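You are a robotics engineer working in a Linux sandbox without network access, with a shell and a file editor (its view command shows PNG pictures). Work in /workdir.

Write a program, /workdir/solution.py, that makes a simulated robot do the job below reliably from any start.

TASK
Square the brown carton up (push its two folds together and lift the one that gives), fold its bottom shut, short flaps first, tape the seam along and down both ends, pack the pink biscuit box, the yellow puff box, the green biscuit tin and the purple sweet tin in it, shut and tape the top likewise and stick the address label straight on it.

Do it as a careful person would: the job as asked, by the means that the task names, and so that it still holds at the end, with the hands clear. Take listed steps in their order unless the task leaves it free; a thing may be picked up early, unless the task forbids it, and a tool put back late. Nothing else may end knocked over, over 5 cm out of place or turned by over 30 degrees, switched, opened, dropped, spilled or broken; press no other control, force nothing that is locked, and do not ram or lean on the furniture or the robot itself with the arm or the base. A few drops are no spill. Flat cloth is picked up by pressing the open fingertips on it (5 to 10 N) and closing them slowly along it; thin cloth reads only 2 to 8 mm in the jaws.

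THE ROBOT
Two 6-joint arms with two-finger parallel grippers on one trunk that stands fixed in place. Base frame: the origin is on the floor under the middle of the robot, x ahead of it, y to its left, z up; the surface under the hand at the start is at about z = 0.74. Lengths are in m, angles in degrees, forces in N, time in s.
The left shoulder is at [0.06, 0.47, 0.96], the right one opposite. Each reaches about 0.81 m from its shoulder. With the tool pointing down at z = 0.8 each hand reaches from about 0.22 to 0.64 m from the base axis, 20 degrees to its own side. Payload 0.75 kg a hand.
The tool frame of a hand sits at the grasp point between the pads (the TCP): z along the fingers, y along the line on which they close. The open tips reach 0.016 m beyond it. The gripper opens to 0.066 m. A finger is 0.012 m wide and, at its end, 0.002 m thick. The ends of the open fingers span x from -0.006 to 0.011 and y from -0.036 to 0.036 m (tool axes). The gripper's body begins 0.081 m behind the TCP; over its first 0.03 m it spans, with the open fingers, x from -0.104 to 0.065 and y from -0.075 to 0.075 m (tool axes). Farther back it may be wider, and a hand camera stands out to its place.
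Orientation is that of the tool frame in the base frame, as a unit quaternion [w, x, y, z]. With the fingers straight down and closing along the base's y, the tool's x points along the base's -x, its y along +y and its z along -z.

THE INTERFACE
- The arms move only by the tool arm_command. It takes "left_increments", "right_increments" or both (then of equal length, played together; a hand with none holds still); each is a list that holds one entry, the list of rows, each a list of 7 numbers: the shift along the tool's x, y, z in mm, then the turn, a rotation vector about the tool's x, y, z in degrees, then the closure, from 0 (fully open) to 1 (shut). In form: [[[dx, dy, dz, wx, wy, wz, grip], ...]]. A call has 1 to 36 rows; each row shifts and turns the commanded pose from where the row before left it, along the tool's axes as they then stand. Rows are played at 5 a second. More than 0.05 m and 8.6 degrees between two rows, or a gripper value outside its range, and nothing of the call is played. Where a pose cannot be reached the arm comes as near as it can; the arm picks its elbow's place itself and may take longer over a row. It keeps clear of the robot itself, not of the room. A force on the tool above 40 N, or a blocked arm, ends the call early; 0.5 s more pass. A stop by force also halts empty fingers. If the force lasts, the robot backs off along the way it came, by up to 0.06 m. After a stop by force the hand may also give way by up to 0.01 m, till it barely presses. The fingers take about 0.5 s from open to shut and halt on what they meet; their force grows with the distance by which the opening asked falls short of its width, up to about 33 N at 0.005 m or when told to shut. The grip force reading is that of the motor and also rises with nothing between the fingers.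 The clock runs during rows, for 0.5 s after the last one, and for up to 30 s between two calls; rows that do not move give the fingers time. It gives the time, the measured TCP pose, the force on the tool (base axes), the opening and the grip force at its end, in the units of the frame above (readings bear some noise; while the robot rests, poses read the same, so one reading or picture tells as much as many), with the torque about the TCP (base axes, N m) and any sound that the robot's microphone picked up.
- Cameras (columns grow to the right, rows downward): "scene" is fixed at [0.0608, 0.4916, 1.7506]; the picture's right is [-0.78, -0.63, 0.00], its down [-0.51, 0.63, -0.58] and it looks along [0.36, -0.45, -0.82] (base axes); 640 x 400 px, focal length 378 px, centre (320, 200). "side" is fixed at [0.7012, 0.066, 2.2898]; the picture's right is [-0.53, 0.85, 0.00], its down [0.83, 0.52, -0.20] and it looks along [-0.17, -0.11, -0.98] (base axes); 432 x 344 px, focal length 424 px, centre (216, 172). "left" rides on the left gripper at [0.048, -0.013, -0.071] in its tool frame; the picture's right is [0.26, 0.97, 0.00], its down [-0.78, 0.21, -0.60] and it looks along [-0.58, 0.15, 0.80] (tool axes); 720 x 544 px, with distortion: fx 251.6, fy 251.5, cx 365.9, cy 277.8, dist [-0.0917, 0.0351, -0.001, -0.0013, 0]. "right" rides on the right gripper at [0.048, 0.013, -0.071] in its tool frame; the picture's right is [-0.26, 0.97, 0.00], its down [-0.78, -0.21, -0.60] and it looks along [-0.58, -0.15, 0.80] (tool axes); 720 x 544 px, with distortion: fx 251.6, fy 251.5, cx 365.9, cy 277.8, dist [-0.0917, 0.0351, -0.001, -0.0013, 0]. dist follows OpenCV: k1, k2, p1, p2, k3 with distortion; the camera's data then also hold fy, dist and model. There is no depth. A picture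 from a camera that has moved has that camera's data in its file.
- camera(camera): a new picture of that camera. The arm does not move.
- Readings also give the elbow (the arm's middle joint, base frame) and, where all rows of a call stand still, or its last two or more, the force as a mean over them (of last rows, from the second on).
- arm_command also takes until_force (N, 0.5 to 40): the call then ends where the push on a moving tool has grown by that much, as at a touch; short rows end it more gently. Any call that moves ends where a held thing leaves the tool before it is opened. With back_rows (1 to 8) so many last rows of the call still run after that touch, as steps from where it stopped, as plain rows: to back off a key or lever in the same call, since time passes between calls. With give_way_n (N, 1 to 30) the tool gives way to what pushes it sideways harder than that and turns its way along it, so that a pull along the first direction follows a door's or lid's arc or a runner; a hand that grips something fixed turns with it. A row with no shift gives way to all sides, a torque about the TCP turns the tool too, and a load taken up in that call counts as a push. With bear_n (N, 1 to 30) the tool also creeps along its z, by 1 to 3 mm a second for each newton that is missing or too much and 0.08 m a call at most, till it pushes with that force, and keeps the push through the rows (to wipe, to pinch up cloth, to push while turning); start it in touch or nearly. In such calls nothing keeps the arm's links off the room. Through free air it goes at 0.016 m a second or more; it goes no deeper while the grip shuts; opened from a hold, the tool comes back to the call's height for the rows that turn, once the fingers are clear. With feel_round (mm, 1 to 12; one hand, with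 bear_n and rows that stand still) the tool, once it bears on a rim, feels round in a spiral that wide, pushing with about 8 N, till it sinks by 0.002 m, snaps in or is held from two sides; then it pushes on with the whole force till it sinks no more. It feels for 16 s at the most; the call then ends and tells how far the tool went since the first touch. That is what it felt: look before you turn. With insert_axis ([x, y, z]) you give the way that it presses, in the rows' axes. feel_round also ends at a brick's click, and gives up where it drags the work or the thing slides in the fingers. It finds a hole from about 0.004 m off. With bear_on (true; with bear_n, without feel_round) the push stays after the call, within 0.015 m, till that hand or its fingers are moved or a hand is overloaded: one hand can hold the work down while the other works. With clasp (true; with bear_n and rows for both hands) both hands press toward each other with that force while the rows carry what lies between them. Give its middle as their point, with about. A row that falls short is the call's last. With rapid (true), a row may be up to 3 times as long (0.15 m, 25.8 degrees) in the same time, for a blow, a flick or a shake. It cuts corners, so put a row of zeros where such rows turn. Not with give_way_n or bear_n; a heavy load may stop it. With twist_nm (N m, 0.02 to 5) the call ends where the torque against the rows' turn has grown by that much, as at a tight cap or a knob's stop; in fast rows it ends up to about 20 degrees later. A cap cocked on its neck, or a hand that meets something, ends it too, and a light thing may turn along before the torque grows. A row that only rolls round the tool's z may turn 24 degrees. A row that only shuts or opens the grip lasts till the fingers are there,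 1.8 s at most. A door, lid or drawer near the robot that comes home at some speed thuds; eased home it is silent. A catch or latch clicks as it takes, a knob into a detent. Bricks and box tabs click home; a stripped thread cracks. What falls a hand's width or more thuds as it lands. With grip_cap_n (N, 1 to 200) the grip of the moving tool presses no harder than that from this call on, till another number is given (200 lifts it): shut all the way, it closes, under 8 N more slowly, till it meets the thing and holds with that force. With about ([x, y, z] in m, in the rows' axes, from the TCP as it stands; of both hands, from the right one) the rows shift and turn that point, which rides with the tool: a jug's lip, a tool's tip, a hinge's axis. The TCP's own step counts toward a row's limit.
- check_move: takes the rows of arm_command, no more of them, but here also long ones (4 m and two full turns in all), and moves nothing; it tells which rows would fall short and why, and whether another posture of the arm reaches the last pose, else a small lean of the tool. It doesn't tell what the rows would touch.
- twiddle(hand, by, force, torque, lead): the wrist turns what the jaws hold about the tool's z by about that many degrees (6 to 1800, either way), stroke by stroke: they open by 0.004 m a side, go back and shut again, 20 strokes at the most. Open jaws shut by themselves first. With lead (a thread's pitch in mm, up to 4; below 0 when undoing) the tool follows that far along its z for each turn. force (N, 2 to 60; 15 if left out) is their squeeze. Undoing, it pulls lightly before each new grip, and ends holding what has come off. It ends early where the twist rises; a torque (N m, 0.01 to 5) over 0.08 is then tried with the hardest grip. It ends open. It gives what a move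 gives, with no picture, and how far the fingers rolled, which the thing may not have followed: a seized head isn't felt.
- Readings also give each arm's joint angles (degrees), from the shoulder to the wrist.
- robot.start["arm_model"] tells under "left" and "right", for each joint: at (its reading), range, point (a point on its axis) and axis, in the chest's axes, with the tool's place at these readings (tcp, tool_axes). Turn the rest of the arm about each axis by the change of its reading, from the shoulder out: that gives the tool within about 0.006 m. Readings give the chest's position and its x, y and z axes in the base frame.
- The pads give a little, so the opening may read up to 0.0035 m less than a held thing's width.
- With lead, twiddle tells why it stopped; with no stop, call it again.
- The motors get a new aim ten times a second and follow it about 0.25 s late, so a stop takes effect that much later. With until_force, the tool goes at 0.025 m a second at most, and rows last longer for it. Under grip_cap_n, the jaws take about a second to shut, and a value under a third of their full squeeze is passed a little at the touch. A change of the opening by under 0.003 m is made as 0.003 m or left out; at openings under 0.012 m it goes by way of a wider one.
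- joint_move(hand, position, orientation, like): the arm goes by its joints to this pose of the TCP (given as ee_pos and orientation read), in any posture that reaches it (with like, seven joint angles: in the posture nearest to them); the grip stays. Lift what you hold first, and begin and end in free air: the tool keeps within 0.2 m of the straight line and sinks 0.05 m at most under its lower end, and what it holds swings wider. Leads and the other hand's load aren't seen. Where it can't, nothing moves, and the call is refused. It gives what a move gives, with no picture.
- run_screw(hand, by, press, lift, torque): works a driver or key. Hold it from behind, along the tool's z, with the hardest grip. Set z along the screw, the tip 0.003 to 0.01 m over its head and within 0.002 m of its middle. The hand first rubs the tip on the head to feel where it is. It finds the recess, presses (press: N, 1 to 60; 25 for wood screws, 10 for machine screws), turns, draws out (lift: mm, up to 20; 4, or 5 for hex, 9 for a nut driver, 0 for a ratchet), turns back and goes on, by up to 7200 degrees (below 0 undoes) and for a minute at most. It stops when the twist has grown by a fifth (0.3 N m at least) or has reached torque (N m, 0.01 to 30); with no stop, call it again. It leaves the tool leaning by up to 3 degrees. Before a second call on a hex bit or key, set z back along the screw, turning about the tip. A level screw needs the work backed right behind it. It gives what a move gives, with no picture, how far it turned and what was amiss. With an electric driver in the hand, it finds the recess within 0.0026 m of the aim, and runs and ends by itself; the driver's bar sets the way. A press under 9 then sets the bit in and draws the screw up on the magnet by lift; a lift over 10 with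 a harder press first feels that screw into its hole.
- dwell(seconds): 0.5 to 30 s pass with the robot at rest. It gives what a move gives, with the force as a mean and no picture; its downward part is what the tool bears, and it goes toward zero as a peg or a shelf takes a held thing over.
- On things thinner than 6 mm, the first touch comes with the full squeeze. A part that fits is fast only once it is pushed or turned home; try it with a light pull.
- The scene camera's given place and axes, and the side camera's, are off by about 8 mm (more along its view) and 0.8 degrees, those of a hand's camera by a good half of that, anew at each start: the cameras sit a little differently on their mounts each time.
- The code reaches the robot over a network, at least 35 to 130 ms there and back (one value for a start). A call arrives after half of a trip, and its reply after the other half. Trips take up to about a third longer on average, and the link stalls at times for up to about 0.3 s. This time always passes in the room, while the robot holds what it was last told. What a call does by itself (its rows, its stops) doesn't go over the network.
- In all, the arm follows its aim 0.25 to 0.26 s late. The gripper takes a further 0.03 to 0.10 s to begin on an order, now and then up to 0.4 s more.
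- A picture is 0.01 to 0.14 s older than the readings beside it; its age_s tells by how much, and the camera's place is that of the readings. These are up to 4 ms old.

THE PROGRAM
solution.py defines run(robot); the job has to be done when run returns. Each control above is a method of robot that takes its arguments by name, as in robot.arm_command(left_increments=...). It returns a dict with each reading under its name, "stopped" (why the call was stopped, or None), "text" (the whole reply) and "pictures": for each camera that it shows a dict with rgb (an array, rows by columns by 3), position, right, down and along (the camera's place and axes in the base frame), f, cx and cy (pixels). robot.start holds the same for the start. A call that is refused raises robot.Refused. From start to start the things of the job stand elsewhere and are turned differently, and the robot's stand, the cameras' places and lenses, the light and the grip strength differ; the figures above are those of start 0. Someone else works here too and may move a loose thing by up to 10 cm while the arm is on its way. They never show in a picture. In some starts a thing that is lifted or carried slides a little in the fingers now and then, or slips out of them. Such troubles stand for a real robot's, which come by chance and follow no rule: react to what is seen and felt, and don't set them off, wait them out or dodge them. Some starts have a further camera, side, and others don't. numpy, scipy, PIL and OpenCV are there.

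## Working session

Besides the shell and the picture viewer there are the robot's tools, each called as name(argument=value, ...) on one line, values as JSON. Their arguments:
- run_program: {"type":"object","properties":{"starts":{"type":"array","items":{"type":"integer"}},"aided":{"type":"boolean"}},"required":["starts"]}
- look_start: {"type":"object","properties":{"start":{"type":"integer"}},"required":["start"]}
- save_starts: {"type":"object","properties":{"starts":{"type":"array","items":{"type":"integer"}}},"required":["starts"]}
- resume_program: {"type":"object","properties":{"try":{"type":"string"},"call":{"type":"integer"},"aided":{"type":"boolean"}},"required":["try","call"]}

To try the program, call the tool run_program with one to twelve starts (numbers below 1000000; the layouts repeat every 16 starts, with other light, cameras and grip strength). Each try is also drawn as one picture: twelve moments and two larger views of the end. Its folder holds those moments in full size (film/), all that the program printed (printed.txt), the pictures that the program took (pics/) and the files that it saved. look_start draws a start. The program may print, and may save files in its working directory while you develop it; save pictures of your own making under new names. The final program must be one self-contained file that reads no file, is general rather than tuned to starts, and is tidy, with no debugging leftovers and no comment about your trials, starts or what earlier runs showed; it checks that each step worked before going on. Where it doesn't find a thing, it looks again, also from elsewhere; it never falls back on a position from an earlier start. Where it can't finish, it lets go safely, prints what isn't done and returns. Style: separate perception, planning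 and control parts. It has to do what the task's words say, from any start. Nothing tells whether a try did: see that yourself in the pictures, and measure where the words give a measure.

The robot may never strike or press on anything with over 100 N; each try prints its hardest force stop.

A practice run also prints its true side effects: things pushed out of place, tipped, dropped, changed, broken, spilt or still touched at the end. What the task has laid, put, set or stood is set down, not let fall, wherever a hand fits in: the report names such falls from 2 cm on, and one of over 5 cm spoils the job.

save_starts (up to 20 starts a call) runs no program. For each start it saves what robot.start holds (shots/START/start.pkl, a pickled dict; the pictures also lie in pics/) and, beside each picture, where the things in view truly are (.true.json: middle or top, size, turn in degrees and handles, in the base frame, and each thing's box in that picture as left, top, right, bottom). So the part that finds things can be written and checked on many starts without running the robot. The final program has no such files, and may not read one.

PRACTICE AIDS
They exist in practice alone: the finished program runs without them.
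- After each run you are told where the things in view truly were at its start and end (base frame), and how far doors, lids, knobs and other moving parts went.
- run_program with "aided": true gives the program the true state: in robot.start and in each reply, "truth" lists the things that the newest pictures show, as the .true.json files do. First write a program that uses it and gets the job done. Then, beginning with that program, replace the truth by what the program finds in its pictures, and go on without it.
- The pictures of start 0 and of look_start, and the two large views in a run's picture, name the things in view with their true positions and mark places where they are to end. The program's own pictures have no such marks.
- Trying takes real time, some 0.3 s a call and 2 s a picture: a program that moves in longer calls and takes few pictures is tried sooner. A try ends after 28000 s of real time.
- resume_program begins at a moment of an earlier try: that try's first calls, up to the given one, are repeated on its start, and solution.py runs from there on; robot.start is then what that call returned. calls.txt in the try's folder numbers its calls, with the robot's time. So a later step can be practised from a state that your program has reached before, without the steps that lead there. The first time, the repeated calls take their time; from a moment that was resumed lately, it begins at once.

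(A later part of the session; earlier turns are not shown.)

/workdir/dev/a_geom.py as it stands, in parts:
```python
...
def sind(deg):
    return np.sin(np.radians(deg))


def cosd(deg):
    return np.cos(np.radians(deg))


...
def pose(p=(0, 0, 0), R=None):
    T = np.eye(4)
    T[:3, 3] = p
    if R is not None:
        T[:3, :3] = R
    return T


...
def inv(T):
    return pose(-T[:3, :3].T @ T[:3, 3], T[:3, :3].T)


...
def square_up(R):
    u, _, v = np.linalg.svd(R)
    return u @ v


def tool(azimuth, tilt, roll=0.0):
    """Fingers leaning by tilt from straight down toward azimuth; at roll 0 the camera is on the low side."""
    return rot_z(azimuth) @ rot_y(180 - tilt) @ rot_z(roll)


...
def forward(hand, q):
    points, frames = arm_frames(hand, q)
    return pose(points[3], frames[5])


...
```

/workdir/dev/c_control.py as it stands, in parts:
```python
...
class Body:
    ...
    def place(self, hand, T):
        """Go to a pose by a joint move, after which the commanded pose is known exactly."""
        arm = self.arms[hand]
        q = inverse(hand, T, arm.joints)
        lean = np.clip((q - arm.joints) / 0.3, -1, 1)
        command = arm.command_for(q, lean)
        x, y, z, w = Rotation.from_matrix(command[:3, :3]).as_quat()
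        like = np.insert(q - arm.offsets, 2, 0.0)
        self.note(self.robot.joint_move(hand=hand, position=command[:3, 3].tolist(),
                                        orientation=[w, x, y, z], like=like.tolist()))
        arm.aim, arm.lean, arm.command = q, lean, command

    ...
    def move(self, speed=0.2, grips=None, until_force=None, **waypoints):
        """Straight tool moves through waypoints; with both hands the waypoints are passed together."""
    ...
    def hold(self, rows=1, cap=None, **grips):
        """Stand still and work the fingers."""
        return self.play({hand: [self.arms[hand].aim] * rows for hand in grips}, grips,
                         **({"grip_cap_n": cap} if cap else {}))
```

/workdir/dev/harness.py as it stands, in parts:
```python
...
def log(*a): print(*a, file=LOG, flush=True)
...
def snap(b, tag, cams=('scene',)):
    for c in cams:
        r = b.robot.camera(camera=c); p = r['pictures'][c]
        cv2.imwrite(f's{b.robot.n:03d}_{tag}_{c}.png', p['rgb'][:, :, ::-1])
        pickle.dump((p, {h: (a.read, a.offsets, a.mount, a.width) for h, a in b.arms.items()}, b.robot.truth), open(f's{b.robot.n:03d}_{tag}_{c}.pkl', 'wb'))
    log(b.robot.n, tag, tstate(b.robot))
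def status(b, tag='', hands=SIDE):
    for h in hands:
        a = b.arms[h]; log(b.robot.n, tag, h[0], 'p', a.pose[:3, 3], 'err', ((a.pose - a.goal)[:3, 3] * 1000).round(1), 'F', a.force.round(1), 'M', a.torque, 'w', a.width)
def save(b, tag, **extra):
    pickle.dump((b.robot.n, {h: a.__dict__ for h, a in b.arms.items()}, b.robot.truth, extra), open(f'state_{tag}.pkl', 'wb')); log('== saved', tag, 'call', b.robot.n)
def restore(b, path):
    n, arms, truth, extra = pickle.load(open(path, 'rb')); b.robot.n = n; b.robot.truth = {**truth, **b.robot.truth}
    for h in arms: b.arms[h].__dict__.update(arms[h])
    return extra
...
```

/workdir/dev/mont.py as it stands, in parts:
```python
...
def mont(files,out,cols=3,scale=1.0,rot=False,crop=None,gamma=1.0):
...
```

View /workdir/v/a.png

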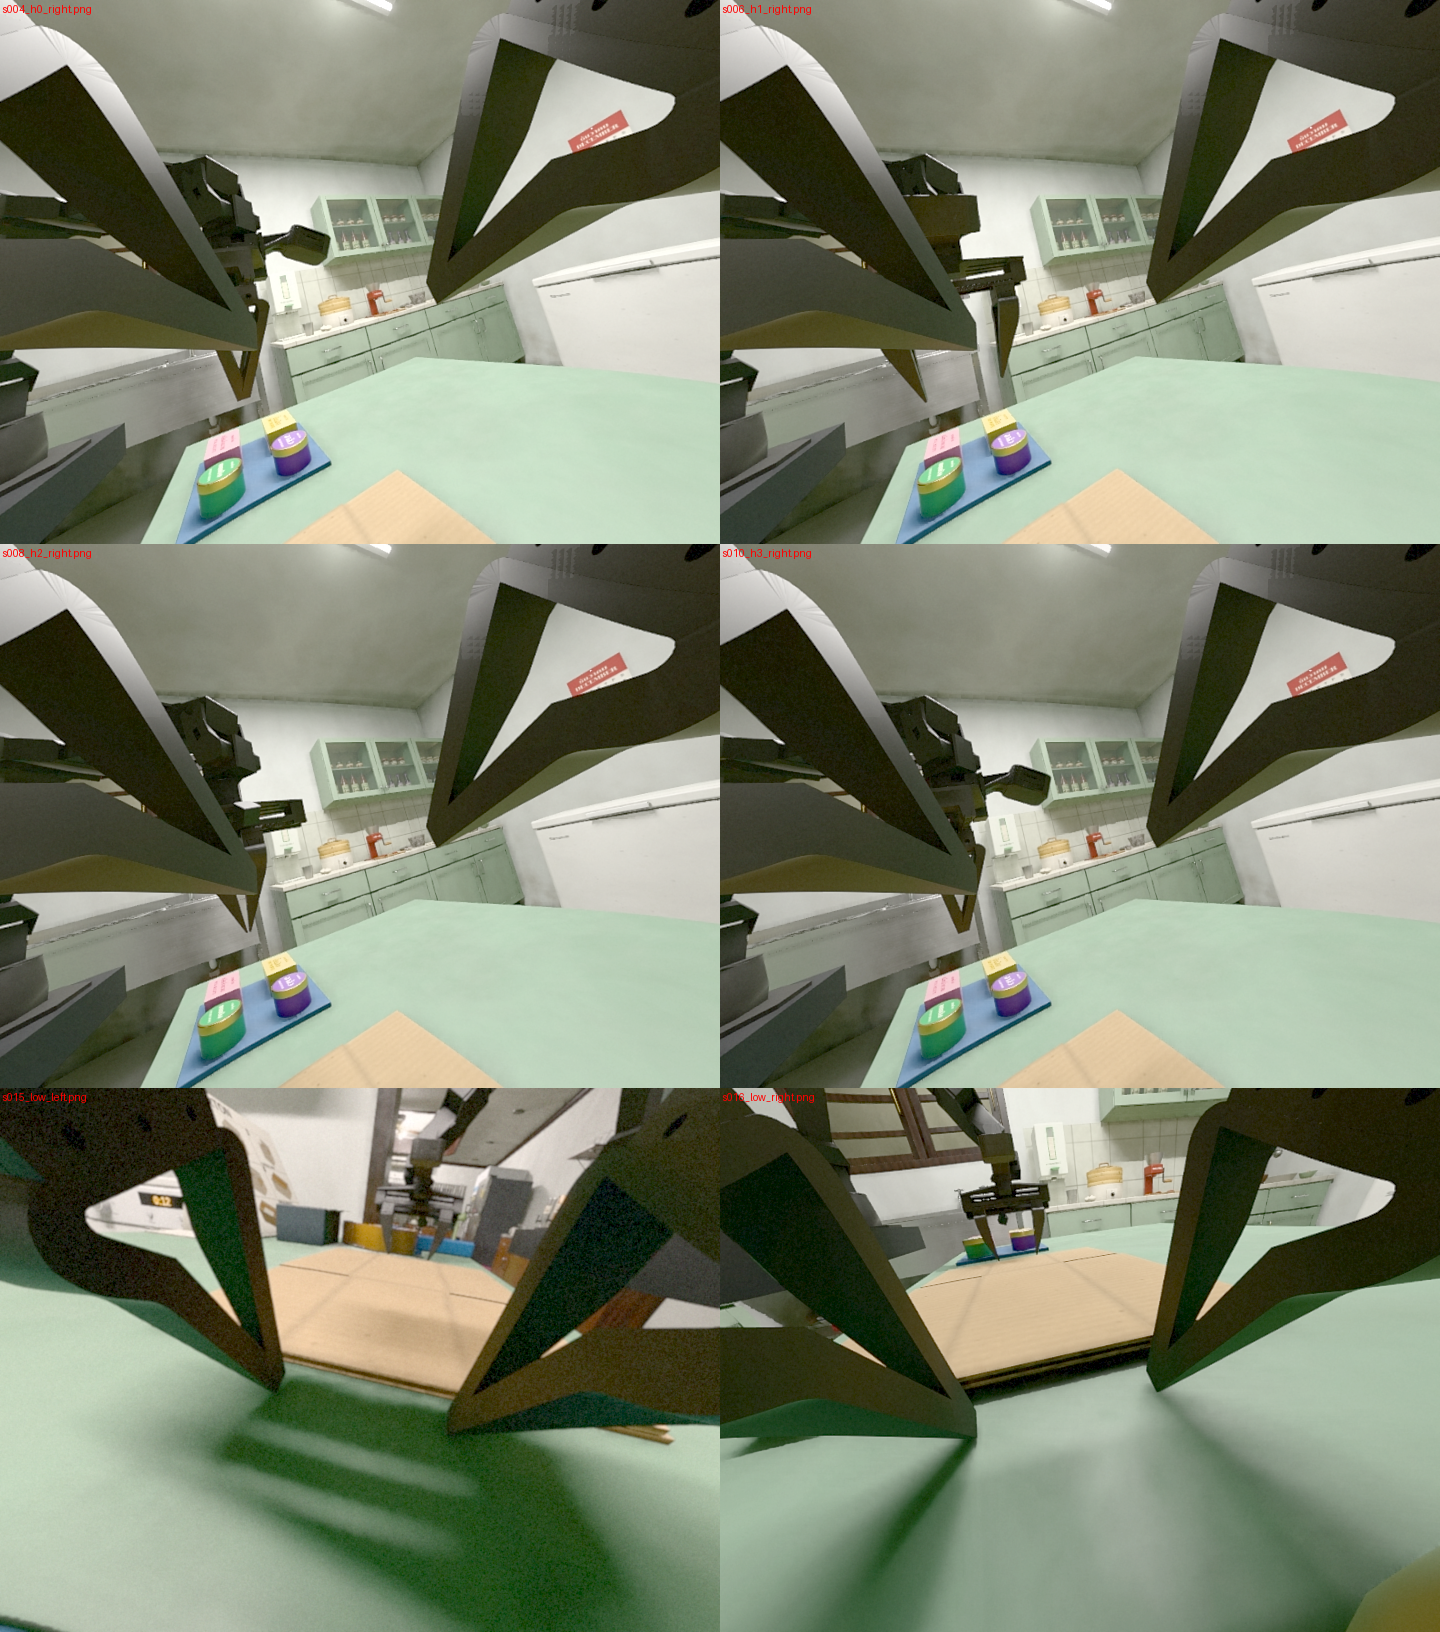

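```bash
cd /workdir/dev && cat > dv.py <<'EOF'
import pickle,glob,sys
exec(open('/workdir/dev/a_geom.py').read())
for f in sorted(glob.glob('/workdir/dev/b_*.py')): exec(open(f).read())
exec(open('/workdir/dev/c_control.py').read())
for f in sorted(glob.glob('/workdir/dev/d_*.py')): exec(open(f).read())
np.set_printoptions(precision=3,suppress=True,linewidth=200)
def proj(p,T,X):
    c=(np.asarray(X)-T[:3,3])@T[:3,:3]; x=c[...,0]/c[...,2]; y=c[...,1]/c[...,2]
    if 'dist' in p:
        k1,k2,p1,p2,k3=p['dist']; r=x*x+y*y; f=1+k1*r+k2*r*r
        x,y=x*f+2*p1*x*y+p2*(r+2*x*x), y*f+p1*(r+2*y*y)+2*p2*x*y
    u=np.stack([p['f']*x+p['cx'],p.get('fy',p['f'])*y+p['cy']],-1); u[c[...,2]<0.005]=-1e4; return u
def ortho_view(p,T,o,ex,ey,ra,rb,res,grid=0.01,gamma=0.55):
    a=np.arange(ra[0],ra[1],res); b=np.arange(rb[1],rb[0],-res)
    P=np.asarray(o)+a[None,:,None]*np.asarray(ex)+b[:,None,None]*np.asarray(ey); u=proj(p,T,P).astype(np.float32)
    im=cv2.remap(p['rgb'],u[...,0],u[...,1],cv2.INTER_CUBIC); im=(255*(im/255.)**gamma).astype(np.uint8); ov=im.copy()
    for g in np.arange(np.ceil(ra[0]/grid)*grid,ra[1],grid):
        x=int(round((g-ra[0])/res)); cv2.line(ov,(x,0),(x,len(b)),(255,0,0),1); cv2.putText(im,f'{g*1000:.0f}',(x+1,10),0,0.33,(255,255,0),1)
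    for g in np.arange(np.ceil(rb[0]/grid)*grid,rb[1],grid):
        y=int(round((rb[1]-g)/res)); cv2.line(ov,(0,y),(len(a),y),(255,0,0),1); cv2.putText(im,f'{g*1000:.0f}',(1,y-1),0,0.33,(255,255,0),1)
    return cv2.addWeighted(im,0.7,ov,0.3,0)
def show(ims,cols=3,out='/workdir/v/a.png'):
    h=max(i.shape[0] for i in ims);w=max(i.shape[1] for i in ims);cols=min(cols,len(ims)); W=np.zeros((h*-(-len(ims)//cols),w*cols,3),np.uint8)
    for k,i in enumerate(ims): W[k//cols*h:k//cols*h+i.shape[0],k%cols*w:k%cols*w+i.shape[1]]=i
    cv2.imwrite(out,W[:,:,::-1])
def load(pat):
    f=sorted(glob.glob('/workdir/runs/'+pat))[-1]; p,arms,truth=pickle.load(open(f,'rb')); c=f[:-4].split('_')[-1]
    tcp={h:forward(h,a[0]+a[1]) for h,a in arms.items()}
    T=tcp[c]@arms[c][2] if c in arms else pose(p['position'],square_up(np.c_[p['right'],p['down'],p['along']]))
    return p,T,tcp,truth
EOF
python3 -c "
from dv import *
ims=[]
p,T,tcp,tr=load('007*/s004_h0_right.pkl')
ims.append(ortho_view(p,inv(tcp['right'])@T,[0,-0.033,0],X,Z,(-.05,.05),(-.10,.03),0.0002))
H=tcp['left']; ims.append(ortho_view(p,inv(H)@T,[0,0,0],X,Z,(-.13,.07),(-.23,.03),0.0004,0.02))
p,T,tcp,tr=load('007*/s008_h2_right.pkl');H=tcp['left']; ims.append(ortho_view(p,inv(H)@T,[0,0,0],Y,Z,(-.1,.1),(-.23,.03),0.0004,0.02))
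show(ims)"
```

```text
(no output)
```

View /workdir/v/a.png

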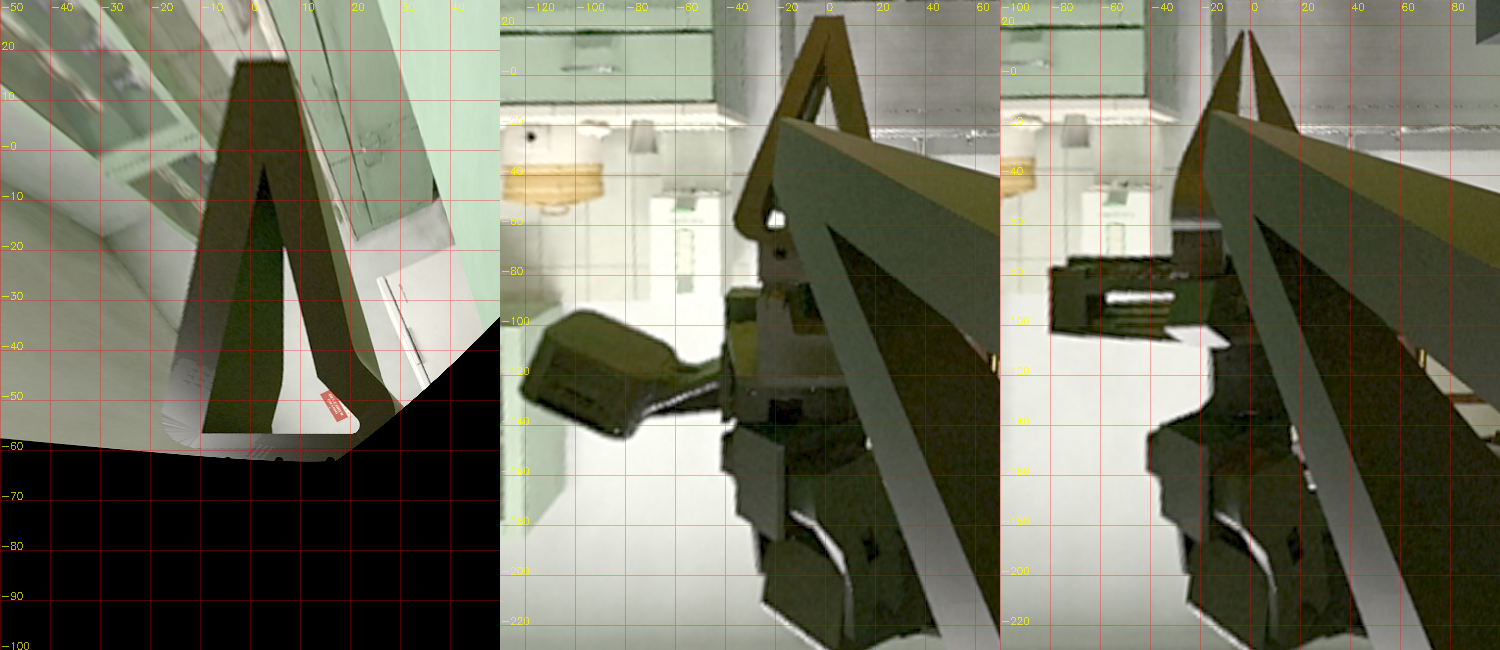

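```bash
cd /workdir/dev && cat > e1.py <<'EOF'
def cp(point,R,c): return pose(np.asarray(point)-R@np.asarray(c),R)
def experiment(b):
    restore(b,'../007_start2/state_low.pkl')
    Rl=tool(-90,25); Rr=tool(90,25); C=(-0.003,0,0.017)
    b.move(0.02,left=cp((0.45,0.157,0.7462),Rl,C),right=cp((0.45,-0.2215,0.7465),Rr,C)); status(b,'near')
    b.move(0.02,right=cp((0.45,-0.2145,0.7465),Rr,C)); status(b,'push'); snap(b,'push',['right','scene'])
    def arc(t,r=0.1495,R=Rr): return cp((0.45,-0.065-r*cosd(t),0.743+r*sind(t)),R,C)
    last=2
    for t in (10,25,50,75,92):
        b.move(0.05,right=[arc(a) for a in np.linspace(last,t,5)[1:]]); last=t; status(b,f'a{t}'); snap(b,f'a{t}',['scene'])
    snap(b,'up',['right','left']); save(b,'up')
    b.move(0.05,right=[arc(a) for a in np.linspace(last,50,5)[1:]]); snap(b,'back')
    b.hold(10,right=0); snap(b,'back2')
EOF
./mk e1.py
```

```text
(no output)
```

resume_program(try="007_start2", call=17, aided=true)

```text
start 2: the program ran to its end; ended at 45 s after 20 calls; force stops 0; side effects: post carton left is still touched; picture: runs/008_start2/film.png
truly, at the start (base frame, m): brown carton middle [0.45, 0.045, 0.742], turned -90.0 degrees; pink biscuit box middle [0.372, 0.39, 0.766], turned -90.0 degrees; brown carton inside top [0.407, 0.045, 0.818], turned -90.0 degrees; yellow puff box middle [0.468, 0.39, 0.766], turned -90.0 degrees; green biscuit tin middle [0.372, 0.282, 0.766], turned -90.0 degrees; purple sweet tin middle [0.468, 0.282, 0.766], turned -90.0 degrees; address label middle [0.654, -0.345, 0.815], turned -90.0 degrees; order board middle [0.42, 0.345, 0.744], turned -90.0 degrees; brown carton back bottom flap middle [0.363, -0.105, 0.751], turned to 0.0 degrees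 (shut 90.0, open 0.0); brown carton front bottom flap middle [0.363, 0.045, 0.742], turned to 0.0 degrees (shut 90.0, open 0.0); brown carton left bottom flap middle [0.367, 0.08, 0.748], turned to 0.0 degrees (shut 90.0, open 0.0); brown carton right bottom flap middle [0.367, -0.14, 0.744], turned to -0.0 degrees (shut 90.0, open 0.0); brown carton back wall middle [0.45, -0.105, 0.751], turned to 178.0 degrees (shut 90.0, open 0.0); brown carton left wall middle [0.45, 0.08, 0.748], turned to 2.0 degrees (shut 90.0, open 0.0); brown carton right wall middle [0.45, -0.14, 0.744], turned to 2.0 degrees (shut 90.0, open 0.0); brown carton back top flap middle [0.536, -0.105, 0.751], turned to 0.0 degrees (shut 90.0, open 0.0)
truly, at the end (base frame, m): brown carton middle [0.45, 0.045, 0.742], turned -90.0 degrees; pink biscuit box middle [0.372, 0.39, 0.766], turned -90.0 degrees; brown carton inside top [0.408, 0.045, 0.818], turned -90.0 degrees; yellow puff box middle [0.468, 0.39, 0.766], turned -90.0 degrees; green biscuit tin middle [0.372, 0.282, 0.766], turned -90.0 degrees; purple sweet tin middle [0.468, 0.282, 0.766], turned -90.0 degrees; address label middle [0.654, -0.345, 0.815], turned -90.0 degrees; brown carton left wall middle [0.45, 0.081, 0.748], turned to 2.0 degrees (shut 90.0, open 0.0); brown carton left top flap middle [0.532, 0.081, 0.748], turned to 0.0 degrees (shut 90.0, open 0.0); brown carton left bottom flap middle [0.367, 0.081, 0.748], turned to 0.0 degrees (shut 90.0, open 0.0); brown carton right wall middle [0.449, -0.14, 0.744], turned to 2.0 degrees (shut 90.0, open 0.0); brown carton back wall middle [0.45, -0.104, 0.751], turned to 178.0 degrees (shut 90.0, open 0.0); brown carton front top flap middle [0.536, 0.045, 0.742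], turned to 0.0 degrees (shut 90.0, open 0.0); brown carton front bottom flap middle [0.363, 0.046, 0.742], turned to 0.0 degrees (shut 90.0, open 0.0); brown carton right top flap middle [0.532, -0.14, 0.744], turned to -0.0 degrees (shut 90.0, open 0.0); brown carton right bottom flap middle [0.367, -0.14, 0.744], turned to -0.0 degrees (shut 90.0, open 0.0)
truly, parts that move: brown carton back bottom flap turns from 90 (shut) to 0 (open) degrees: 0 at the start, 0 to 0 on the way, 0 at the end; brown carton front bottom flap turns from 90 (shut) to 0 (open) degrees: 0 at the start, 0 to 0 on the way, 0 at the end; brown carton left bottom flap turns from 90 (shut) to 0 (open) degrees: 0 at the start, 0 to 0 on the way, 0 at the end; brown carton right bottom flap turns from 90 (shut) to 0 (open) degrees: -0 at the start, -0 to -0 on the way, -0 at the end; brown carton back wall turns from 90 (shut) to 0 (open) degrees: 178 at the start, 178 to 178 on the way, 178 at the end; brown carton left wall turns from 90 (shut) to 0 (open) degrees: 2 at the start, 2 to 2 on the way, 2 at the end; brown carton right wall turns from 90 (shut) to 0 (open) degrees: 2 at the start, 2 to 2 on the way, 2 at the end; brown carton back top flap turns from 90 (shut) to 0 (open) degrees: 0 at the start, 0 to 0 on the way, 0 at the end
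```

```bash
cd /workdir/runs; d=$(ls -dt */|head -1); echo $d; cd $d; cat log.txt; python3 /workdir/dev/mont.py s*a10*.png s*a50*.png s*a92*.png s*back2*.png -c 2 -g 0.8 -r
```

```text
008_start2/
18 near l p [0.45  0.167 0.759] err [-0.1  0.5 -1.3] F [-3.8  2.9  3.1] M [ 0.   -0.05  0.08] w 0.0657
18 near r p [ 0.449 -0.233  0.759] err [-1.1 -1.2 -1.3] F [-4.  -1.2  2.1] M [0.03 0.09 0.02] w 0.066
19 push l p [0.45  0.167 0.759] err [ 0.1  0.4 -1.2] F [-4.8  3.   2. ] M [-0.01 -0.04  0.06] w 0.0657
19 push r p [ 0.449 -0.227  0.76 ] err [-0.7 -2.1 -1. ] F [-3.9 -2.7  2.1] M [0.03 0.08 0.02] w 0.066
21 push carton [0.449, 0.045, 0.742] yaw -90.0 tilt 0 bbf=0 btf=0 bw=178 fbf~0 ftf=0 lbf=0 ltf=0 lw=2 rbf=-0 rtf=-0 rw=2 
22 a10 l p [0.45  0.167 0.759] err [ 0.2  0.3 -1.2] F [-3.8  2.1  1.5] M [-0.03 -0.06  0.05] w 0.0657
22 a10 r p [ 0.449 -0.223  0.781] err [-0.8 -0.9 -1.8] F [-0.3  0.1 -2.3] M [ 0.04 -0.09 -0.01] w 0.066
23 a10 carton [0.45, 0.046, 0.742] yaw -90.0 tilt 0 bbf~0 btf~0 bw=178 fbf~0 ftf=0 lbf=0 ltf=0 lw=2 rbf=-0 rtf=-0 rw=2 
24 a25 l p [0.45  0.167 0.759] err [ 0.4  0.1 -1.2] F [-3.3  1.1  2. ] M [-0.01 -0.05  0.03] w 0.0657
24 a25 r p [ 0.449 -0.211  0.816] err [-1.4 -1.1 -3.8] F [-0.2 -1.  -2.9] M [-0.01 -0.08 -0.04] w 0.066
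25 a25 carton [0.45, 0.046, 0.742] yaw -90.0 tilt 0 bbf~0 btf~0 bw=178 fbf=0 ftf=0 lbf=0 ltf=0 lw=2 rbf=-0 rtf=-0 rw=2 
26 a50 l p [0.451 0.167 0.759] err [ 0.6 -0.3 -1.2] F [-2.7  2.  -0.2] M [-0.01 -0.05  0.07] w 0.0657
26 a50 r p [ 0.45  -0.173  0.868] err [-0.3 -1.8 -3.6] F [-0.3  0.1 -2.5] M [-0.01 -0.09 -0.02] w 0.066
27 a50 carton [0.45, 0.046, 0.742] yaw -90.0 tilt 0 bbf~0 btf~0 bw=178 fbf=0 ftf=0 lbf=0 ltf=0 lw=2 rbf=-0 rtf=-0 rw=2 
28 a75 l p [0.451 0.166 0.759] err [ 0.7 -0.5 -1.3] F [-2.3  1.2  1.6] M [-0.04 -0.02  0.04] w 0.0657
28 a75 r p [ 0.449 -0.115  0.9  ] err [-1.1 -1.2 -1.8] F [-4.8 -3.7 -0.1] M [ 0.06 -0.09 -0.05] w 0.066
29 a75 carton [0.45, 0.046, 0.742] yaw -90.0 tilt 0 bbf=0 btf=0 bw=178 fbf=0 ftf=0 lbf=0 ltf=0 lw=2 rbf~-0 rtf~-0 rw=2 
30 a92 l p [0.451 0.166 0.759] err [ 0.8 -0.6 -1.3] F [-2.4  1.7  1.6] M [ 0.   -0.06  0.03] w 0.0657
30 a92 r p [ 0.45  -0.07   0.905] err [-0.4 -0.1 -1.1] F [-2.1 -1.9 -0.8] M [-0.04  0.02  0.04] w 0.066
31 a92 carton [0.45, 0.046, 0.742] yaw -90.0 tilt 0 bbf=0 btf=0 bw=178 fbf=0 ftf=0 lbf=0 ltf=0 lw=2 rbf~-0 rtf~-0 rw=2 
33 up carton [0.45, 0.046, 0.742] yaw -90.0 tilt 0 bbf=0 btf=0 bw=178 fbf=0 ftf=0 lbf=0 ltf=0 lw=2 rbf~-0 rtf~-0 rw=2 
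== saved up call 33
35 back carton [0.45, 0.045, 0.742] yaw -90.0 tilt 0 bbf~0 btf~0 bw=178 fbf=0 ftf=0 lbf=0 ltf=0 lw=2 rbf=-0 rtf=-0 rw=2 
37 back2 carton [0.45, 0.045, 0.742] yaw -90.0 tilt 0 bbf~0 btf~0 bw=178 fbf=0 ftf=0 lbf=0 ltf=0 lw=2 rbf=-0 rtf=-0 rw=2 
```

View /workdir/v/a.png

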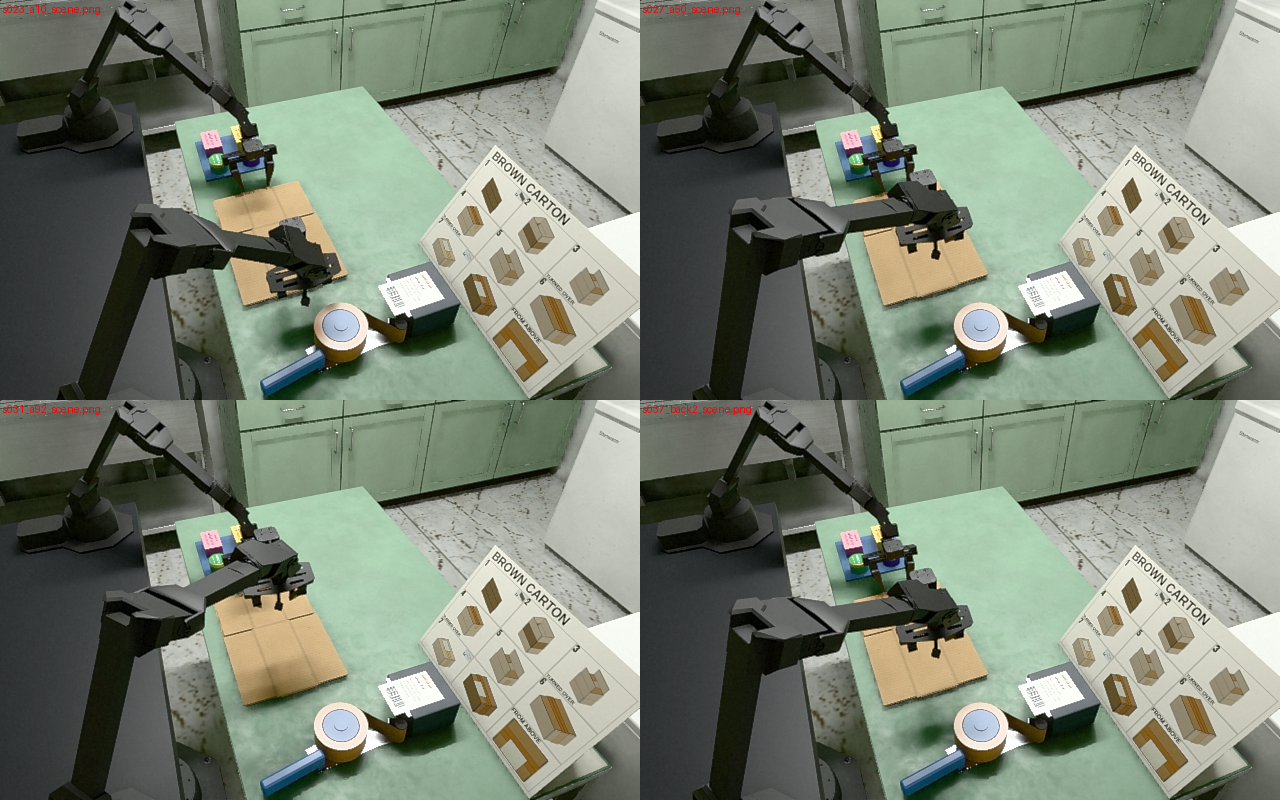

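```bash
cd /workdir/dev && cat >> harness.py <<'EOF'
def cp(point,R,c): return pose(np.asarray(point)-R@np.asarray(c),R)
EOF
cat > last <<'EOF'
#!/bin/bash
cd /workdir/runs; d=$(ls -d [0-9]*/|sort|tail -1); cd $d; echo $d; cat log.txt; [ $# -gt 0 ] && python3 /workdir/dev/mont.py $(for p in $1; do ls $p; done) -g 0.75 -r ${@:2}
EOF
chmod +x last
cat > e1.py <<'EOF'
def experiment(b):
    restore(b,'../007_start2/state_low.pkl')
    Rl=tool(-90,25); Rr=tool(90,25); C=(-0.003,0,0.017)
    b.move(0.02,left=cp((0.45,0.157,0.7462),Rl,C),right=cp((0.45,-0.2215,0.7465),Rr,C))
    for y in (-0.212,-0.209,-0.206):
        b.move(0.02,right=cp((0.45,y,0.7465),Rr,C)); b.hold(2,right=0); status(b,'push')
    snap(b,'push',['right','scene'])
    def arc(t,r=0.141,R=Rr): return cp((0.45,-0.065-r*cosd(t),0.7415+r*sind(t)),R,C)
    last=2
    for t in (10,25,50,75,92):
        b.move(0.05,right=[arc(a) for a in np.linspace(last,t,5)[1:]]); last=t; status(b,f'a{t}'); snap(b,f'a{t}',['scene'])
    snap(b,'up',['right','left']); save(b,'up')
    b.move(0.05,right=[arc(a) for a in np.linspace(last,50,5)[1:]]); snap(b,'back')
    b.hold(10,right=0); snap(b,'back2')
EOF
./mk e1.py
```

```text
(no output)
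```

resume_program(try="007_start2", call=17, aided=true)

```text
start 2: the program ran to its end; ended at 53 s after 25 calls; force stops 0; side effects: post carton left is still touched; picture: runs/009_start2/film.png
truly, at the start (base frame, m): brown carton middle [0.45, 0.045, 0.742], turned -90.0 degrees; pink biscuit box middle [0.372, 0.39, 0.766], turned -90.0 degrees; brown carton inside top [0.407, 0.045, 0.818], turned -90.0 degrees; yellow puff box middle [0.468, 0.39, 0.766], turned -90.0 degrees; green biscuit tin middle [0.372, 0.282, 0.766], turned -90.0 degrees; purple sweet tin middle [0.468, 0.282, 0.766], turned -90.0 degrees; address label middle [0.654, -0.345, 0.815], turned -90.0 degrees; order board middle [0.42, 0.345, 0.744], turned -90.0 degrees; brown carton back bottom flap middle [0.363, -0.105, 0.751], turned to 0.0 degrees (shut 90.0, open 0.0); brown carton front bottom flap middle [0.363, 0.045, 0.742], turned to 0.0 degrees (shut 90.0, open 0.0); brown carton left bottom flap middle [0.367, 0.08, 0.748], turned to 0.0 degrees (shut 90.0, open 0.0); brown carton right bottom flap middle [0.367, -0.14, 0.744], turned to -0.0 degrees (shut 90.0, open 0.0); brown carton back wall middle [0.45, -0.105, 0.751], turned to 178.0 degrees (shut 90.0, open 0.0); brown carton left wall middle [0.45, 0.08, 0.748], turned to 2.0 degrees (shut 90.0, open 0.0); brown carton right wall middle [0.45, -0.14, 0.744], turned to 2.0 degrees (shut 90.0, open 0.0); brown carton back top flap middle [0.536, -0.105, 0.751], turned to 0.0 degrees (shut 90.0, open 0.0)
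truly, at the end (base frame, m): brown carton middle [0.487, 0.102, 0.742], turned -87.0 degrees; pink biscuit box middle [0.372, 0.39, 0.766], turned -90.0 degrees; brown carton inside top [0.445, 0.1, 0.818], turned -87.0 degrees; yellow puff box middle [0.468, 0.39, 0.766], turned -90.0 degrees; green biscuit tin middle [0.372, 0.282, 0.766], turned -90.0 degrees; purple sweet tin middle [0.468, 0.282, 0.766], turned -90.0 degrees; address label middle [0.654, -0.345, 0.815], turned -90.0 degrees; brown carton left wall middle [0.485, 0.137, 0.748], turned to 2.0 degrees (shut 90.0, open 0.0); brown carton left top flap middle [0.568, 0.141, 0.748], turned to 0.1 degrees (shut 90.0, open 0.0); brown carton left bottom flap middle [0.403, 0.134, 0.748], turned to 0.1 degrees (shut 90.0, open 0.0); order board middle [0.42, 0.345, 0.744], turned -90.0 degrees; brown carton front top flap middle [0.573, 0.106, 0.742], turned to 0.0 degrees (shut 90.0, open 0.0); brown carton front bottom flap middle [0.401, 0.098, 0.742], turned to 0.0 degrees (shut 90.0, open 0.0); brown carton right bottom flap middle [0.413, -0.086, 0.744], turned to -0.0 degrees (shut 90.0, open 0.0); brown carton right wall middle [0.495, -0.083, 0.744], turned to 2.0 degrees (shut 90.0, open 0.0); brown carton back bottom flap middle [0.408, -0.051, 0.751], turned to 0.3 degrees (shut 90.0, open 0.0)
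truly, parts that move: brown carton back bottom flap turns from 90 (shut) to 0 (open) degrees: 0 at the start, 0 to 0.3 on the way, 0.3 at the end; brown carton front bottom flap turns from 90 (shut) to 0 (open) degrees: 0 at the start, 0 to 0 on the way, 0 at the end; brown carton left bottom flap turns from 90 (shut) to 0 (open) degrees: 0 at the start, 0 to 0.1 on the way, 0.1 at the end; brown carton right bottom flap turns from 90 (shut) to 0 (open) degrees: -0 at the start, -0 to -0 on the way, -0 at the end; brown carton back wall turns from 90 (shut) to 0 (open) degrees: 178 at the start, 177.2 to 178 on the way, 177.2 at the end; brown carton left wall turns from 90 (shut) to 0 (open) degrees: 2 at the start, 2 to 2.9 on the way, 2 at the end; brown carton right wall turns from 90 (shut) to 0 (open) degrees: 2 at the start, 2 to 2.9 on the way, 2 at the end; brown carton back top flap turns from 90 (shut) to 0 (open) degrees: 0 at the start, 0 to 0 on the way, 0 at the end
```

```bash
/workdir/dev/last "s*a10*.png s*a50*.png s*a92*.png s*back2*.png" -c 2
```

```text
009_start2/
20 push l p [0.45  0.167 0.759] err [ 0.2  0.4 -1.2] F [-4.   2.4  1.8] M [-0.03 -0.05  0.05] w 0.0657
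20 push r p [ 0.45  -0.225  0.76 ] err [-0.  -2.9 -1. ] F [-3.9 -2.9  1.9] M [0.03 0.11 0.06] w 0.066
22 push l p [0.45  0.167 0.759] err [ 0.4  0.4 -1.3] F [-3.5  2.8  2.6] M [-0.01  0.    0.  ] w 0.0657
22 push r p [ 0.452 -0.225  0.759] err [ 1.6 -5.7 -1.6] F [-3.8 -4.1  1.9] M [-0.01  0.08  0.07] w 0.066
24 push l p [0.451 0.168 0.759] err [ 0.8  0.8 -1.2] F [-3.5  3.3  3. ] M [ 0.01 -0.03 -0.01] w 0.0657
24 push r p [ 0.453 -0.224  0.758] err [ 2.5 -8.3 -2.2] F [-3.9 -4.7  2.2] M [0.04 0.13 0.05] w 0.066
26 push carton [0.45, 0.047, 0.742] yaw -90.0 tilt 0 bbf~0 btf=0 bw=178 fbf~0 ftf=0 lbf=0 ltf=0 lw=2 rbf=-0 rtf=-0 rw=2 
27 a10 l p [0.451 0.168 0.759] err [ 1.5  1.5 -1.5] F [-4.5  3.8  3. ] M [ 0.01  0.   -0.02] w 0.0657
27 a10 r p [ 0.453 -0.223  0.776] err [ 2.7 -9.1 -4.1] F [-0.4 -3.2 -3.4] M [ 0.   -0.13  0.02] w 0.066
28 a10 carton [0.451, 0.048, 0.746] yaw -90.0 tilt 2 bbf~0 btf~0 bw=178 fbf~0 ftf=0 lbf=0 ltf=0 lw=2 rbf=-0 rtf=-0 rw=2 
29 a25 l p [0.452 0.169 0.759] err [ 1.6  2.3 -1.4] F [-4.4  4.6  4.3] M [ 0.02 -0.01 -0.02] w 0.0657
29 a25 r p [ 0.457 -0.218  0.81 ] err [  6.6 -15.8  -5. ] F [-0.6 -4.7 -2.7] M [-0.03 -0.05  0.04] w 0.066
30 a25 carton [0.45, 0.049, 0.756] yaw -90.0 tilt 8 bbf~0 btf=0 bw=178 fbf~0 ftf=0 lbf=0 ltf=0 lw=2 rbf=-0 rtf=-0 rw=2 
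31 a50 l p [0.458 0.179 0.759] err [ 7.7 12.  -1.3] F [-4.4  9.6  7.5] M [ 0.05  0.17 -0.14] w 0.0657
31 a50 r p [ 0.467 -0.198  0.859] err [ 17.2 -32.1  -4.6] F [ -0.2 -12.8   0.9] M [-0.16 -0.05  0.45] w 0.066
32 a50 carton [0.457, 0.062, 0.771] yaw -90.0 tilt 15 bbf~0 btf=0 bw=178 fbf~0 ftf=0 lbf=0 ltf=0 lw=2 rbf=-0 rtf=-0 rw=2 
   ! 33 42.2 stopped in row 8 (right hand): the arm was blocked (hand on something outside); the commanded pose is now the measured one
33 a75 l p [0.468 0.194 0.76 ] err [18.2 27.  -0.4] F [-1.9  1.4  4.4] M [-0.03 -0.2   0.12] w 0.0653
33 a75 r p [ 0.494 -0.175  0.89 ] err [0. 0. 0.] F [ 1.1 -0.3  0. ] M [-0.02  0.1   0.05] w 0.066
34 a75 carton [0.472, 0.08, 0.779] yaw -87.0 tilt 20 bbf~0 btf~0 bw=178 fbf=0 ftf=0 lbf=0 ltf=0 lw=2 rbf=-0 rtf=-0 rw=2 
   ! 35 45.5 stopped in row 13 (right hand): the arm was blocked (hand on something outside); the commanded pose is now the measured one
35 a92 l p [0.483 0.222 0.76 ] err [33.4 55.2 -0.4] F [-2.   2.   4.5] M [-0.05  0.18  0.01] w 0.0657
35 a92 r p [ 0.504 -0.143  0.904] err [0. 0. 0.] F [ 5.3  1.3 -0.2] M [-0.08  0.05  0.07] w 0.066
36 a92 carton [0.485, 0.108, 0.783] yaw -88.0 tilt 22 bbf~0 btf~0 bw=177 fbf~0 ftf=0 lbf=0 ltf=0 lw=3 rbf=-0 rtf=-0 rw=3 
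38 up carton [0.485, 0.108, 0.783] yaw -88.0 tilt 22 bbf~0 btf~0 bw=177 fbf~0 ftf=0 lbf=0 ltf=0 lw=3 rbf=-0 rtf=-0 rw=3 
== saved up call 38
40 back carton [0.487, 0.102, 0.742] yaw -87.0 tilt 0 bbf=0 btf~0 bw~177 fbf=0 ftf=0 lbf=0 ltf=0 lw=2 rbf=-0 rtf~-0 rw=2 
42 back2 carton [0.487, 0.102, 0.742] yaw -87.0 tilt 0 bbf=0 btf~0 bw~177 fbf=0 ftf=0 lbf=0 ltf=0 lw=2 rbf=-0 rtf~-0 rw=2 
```

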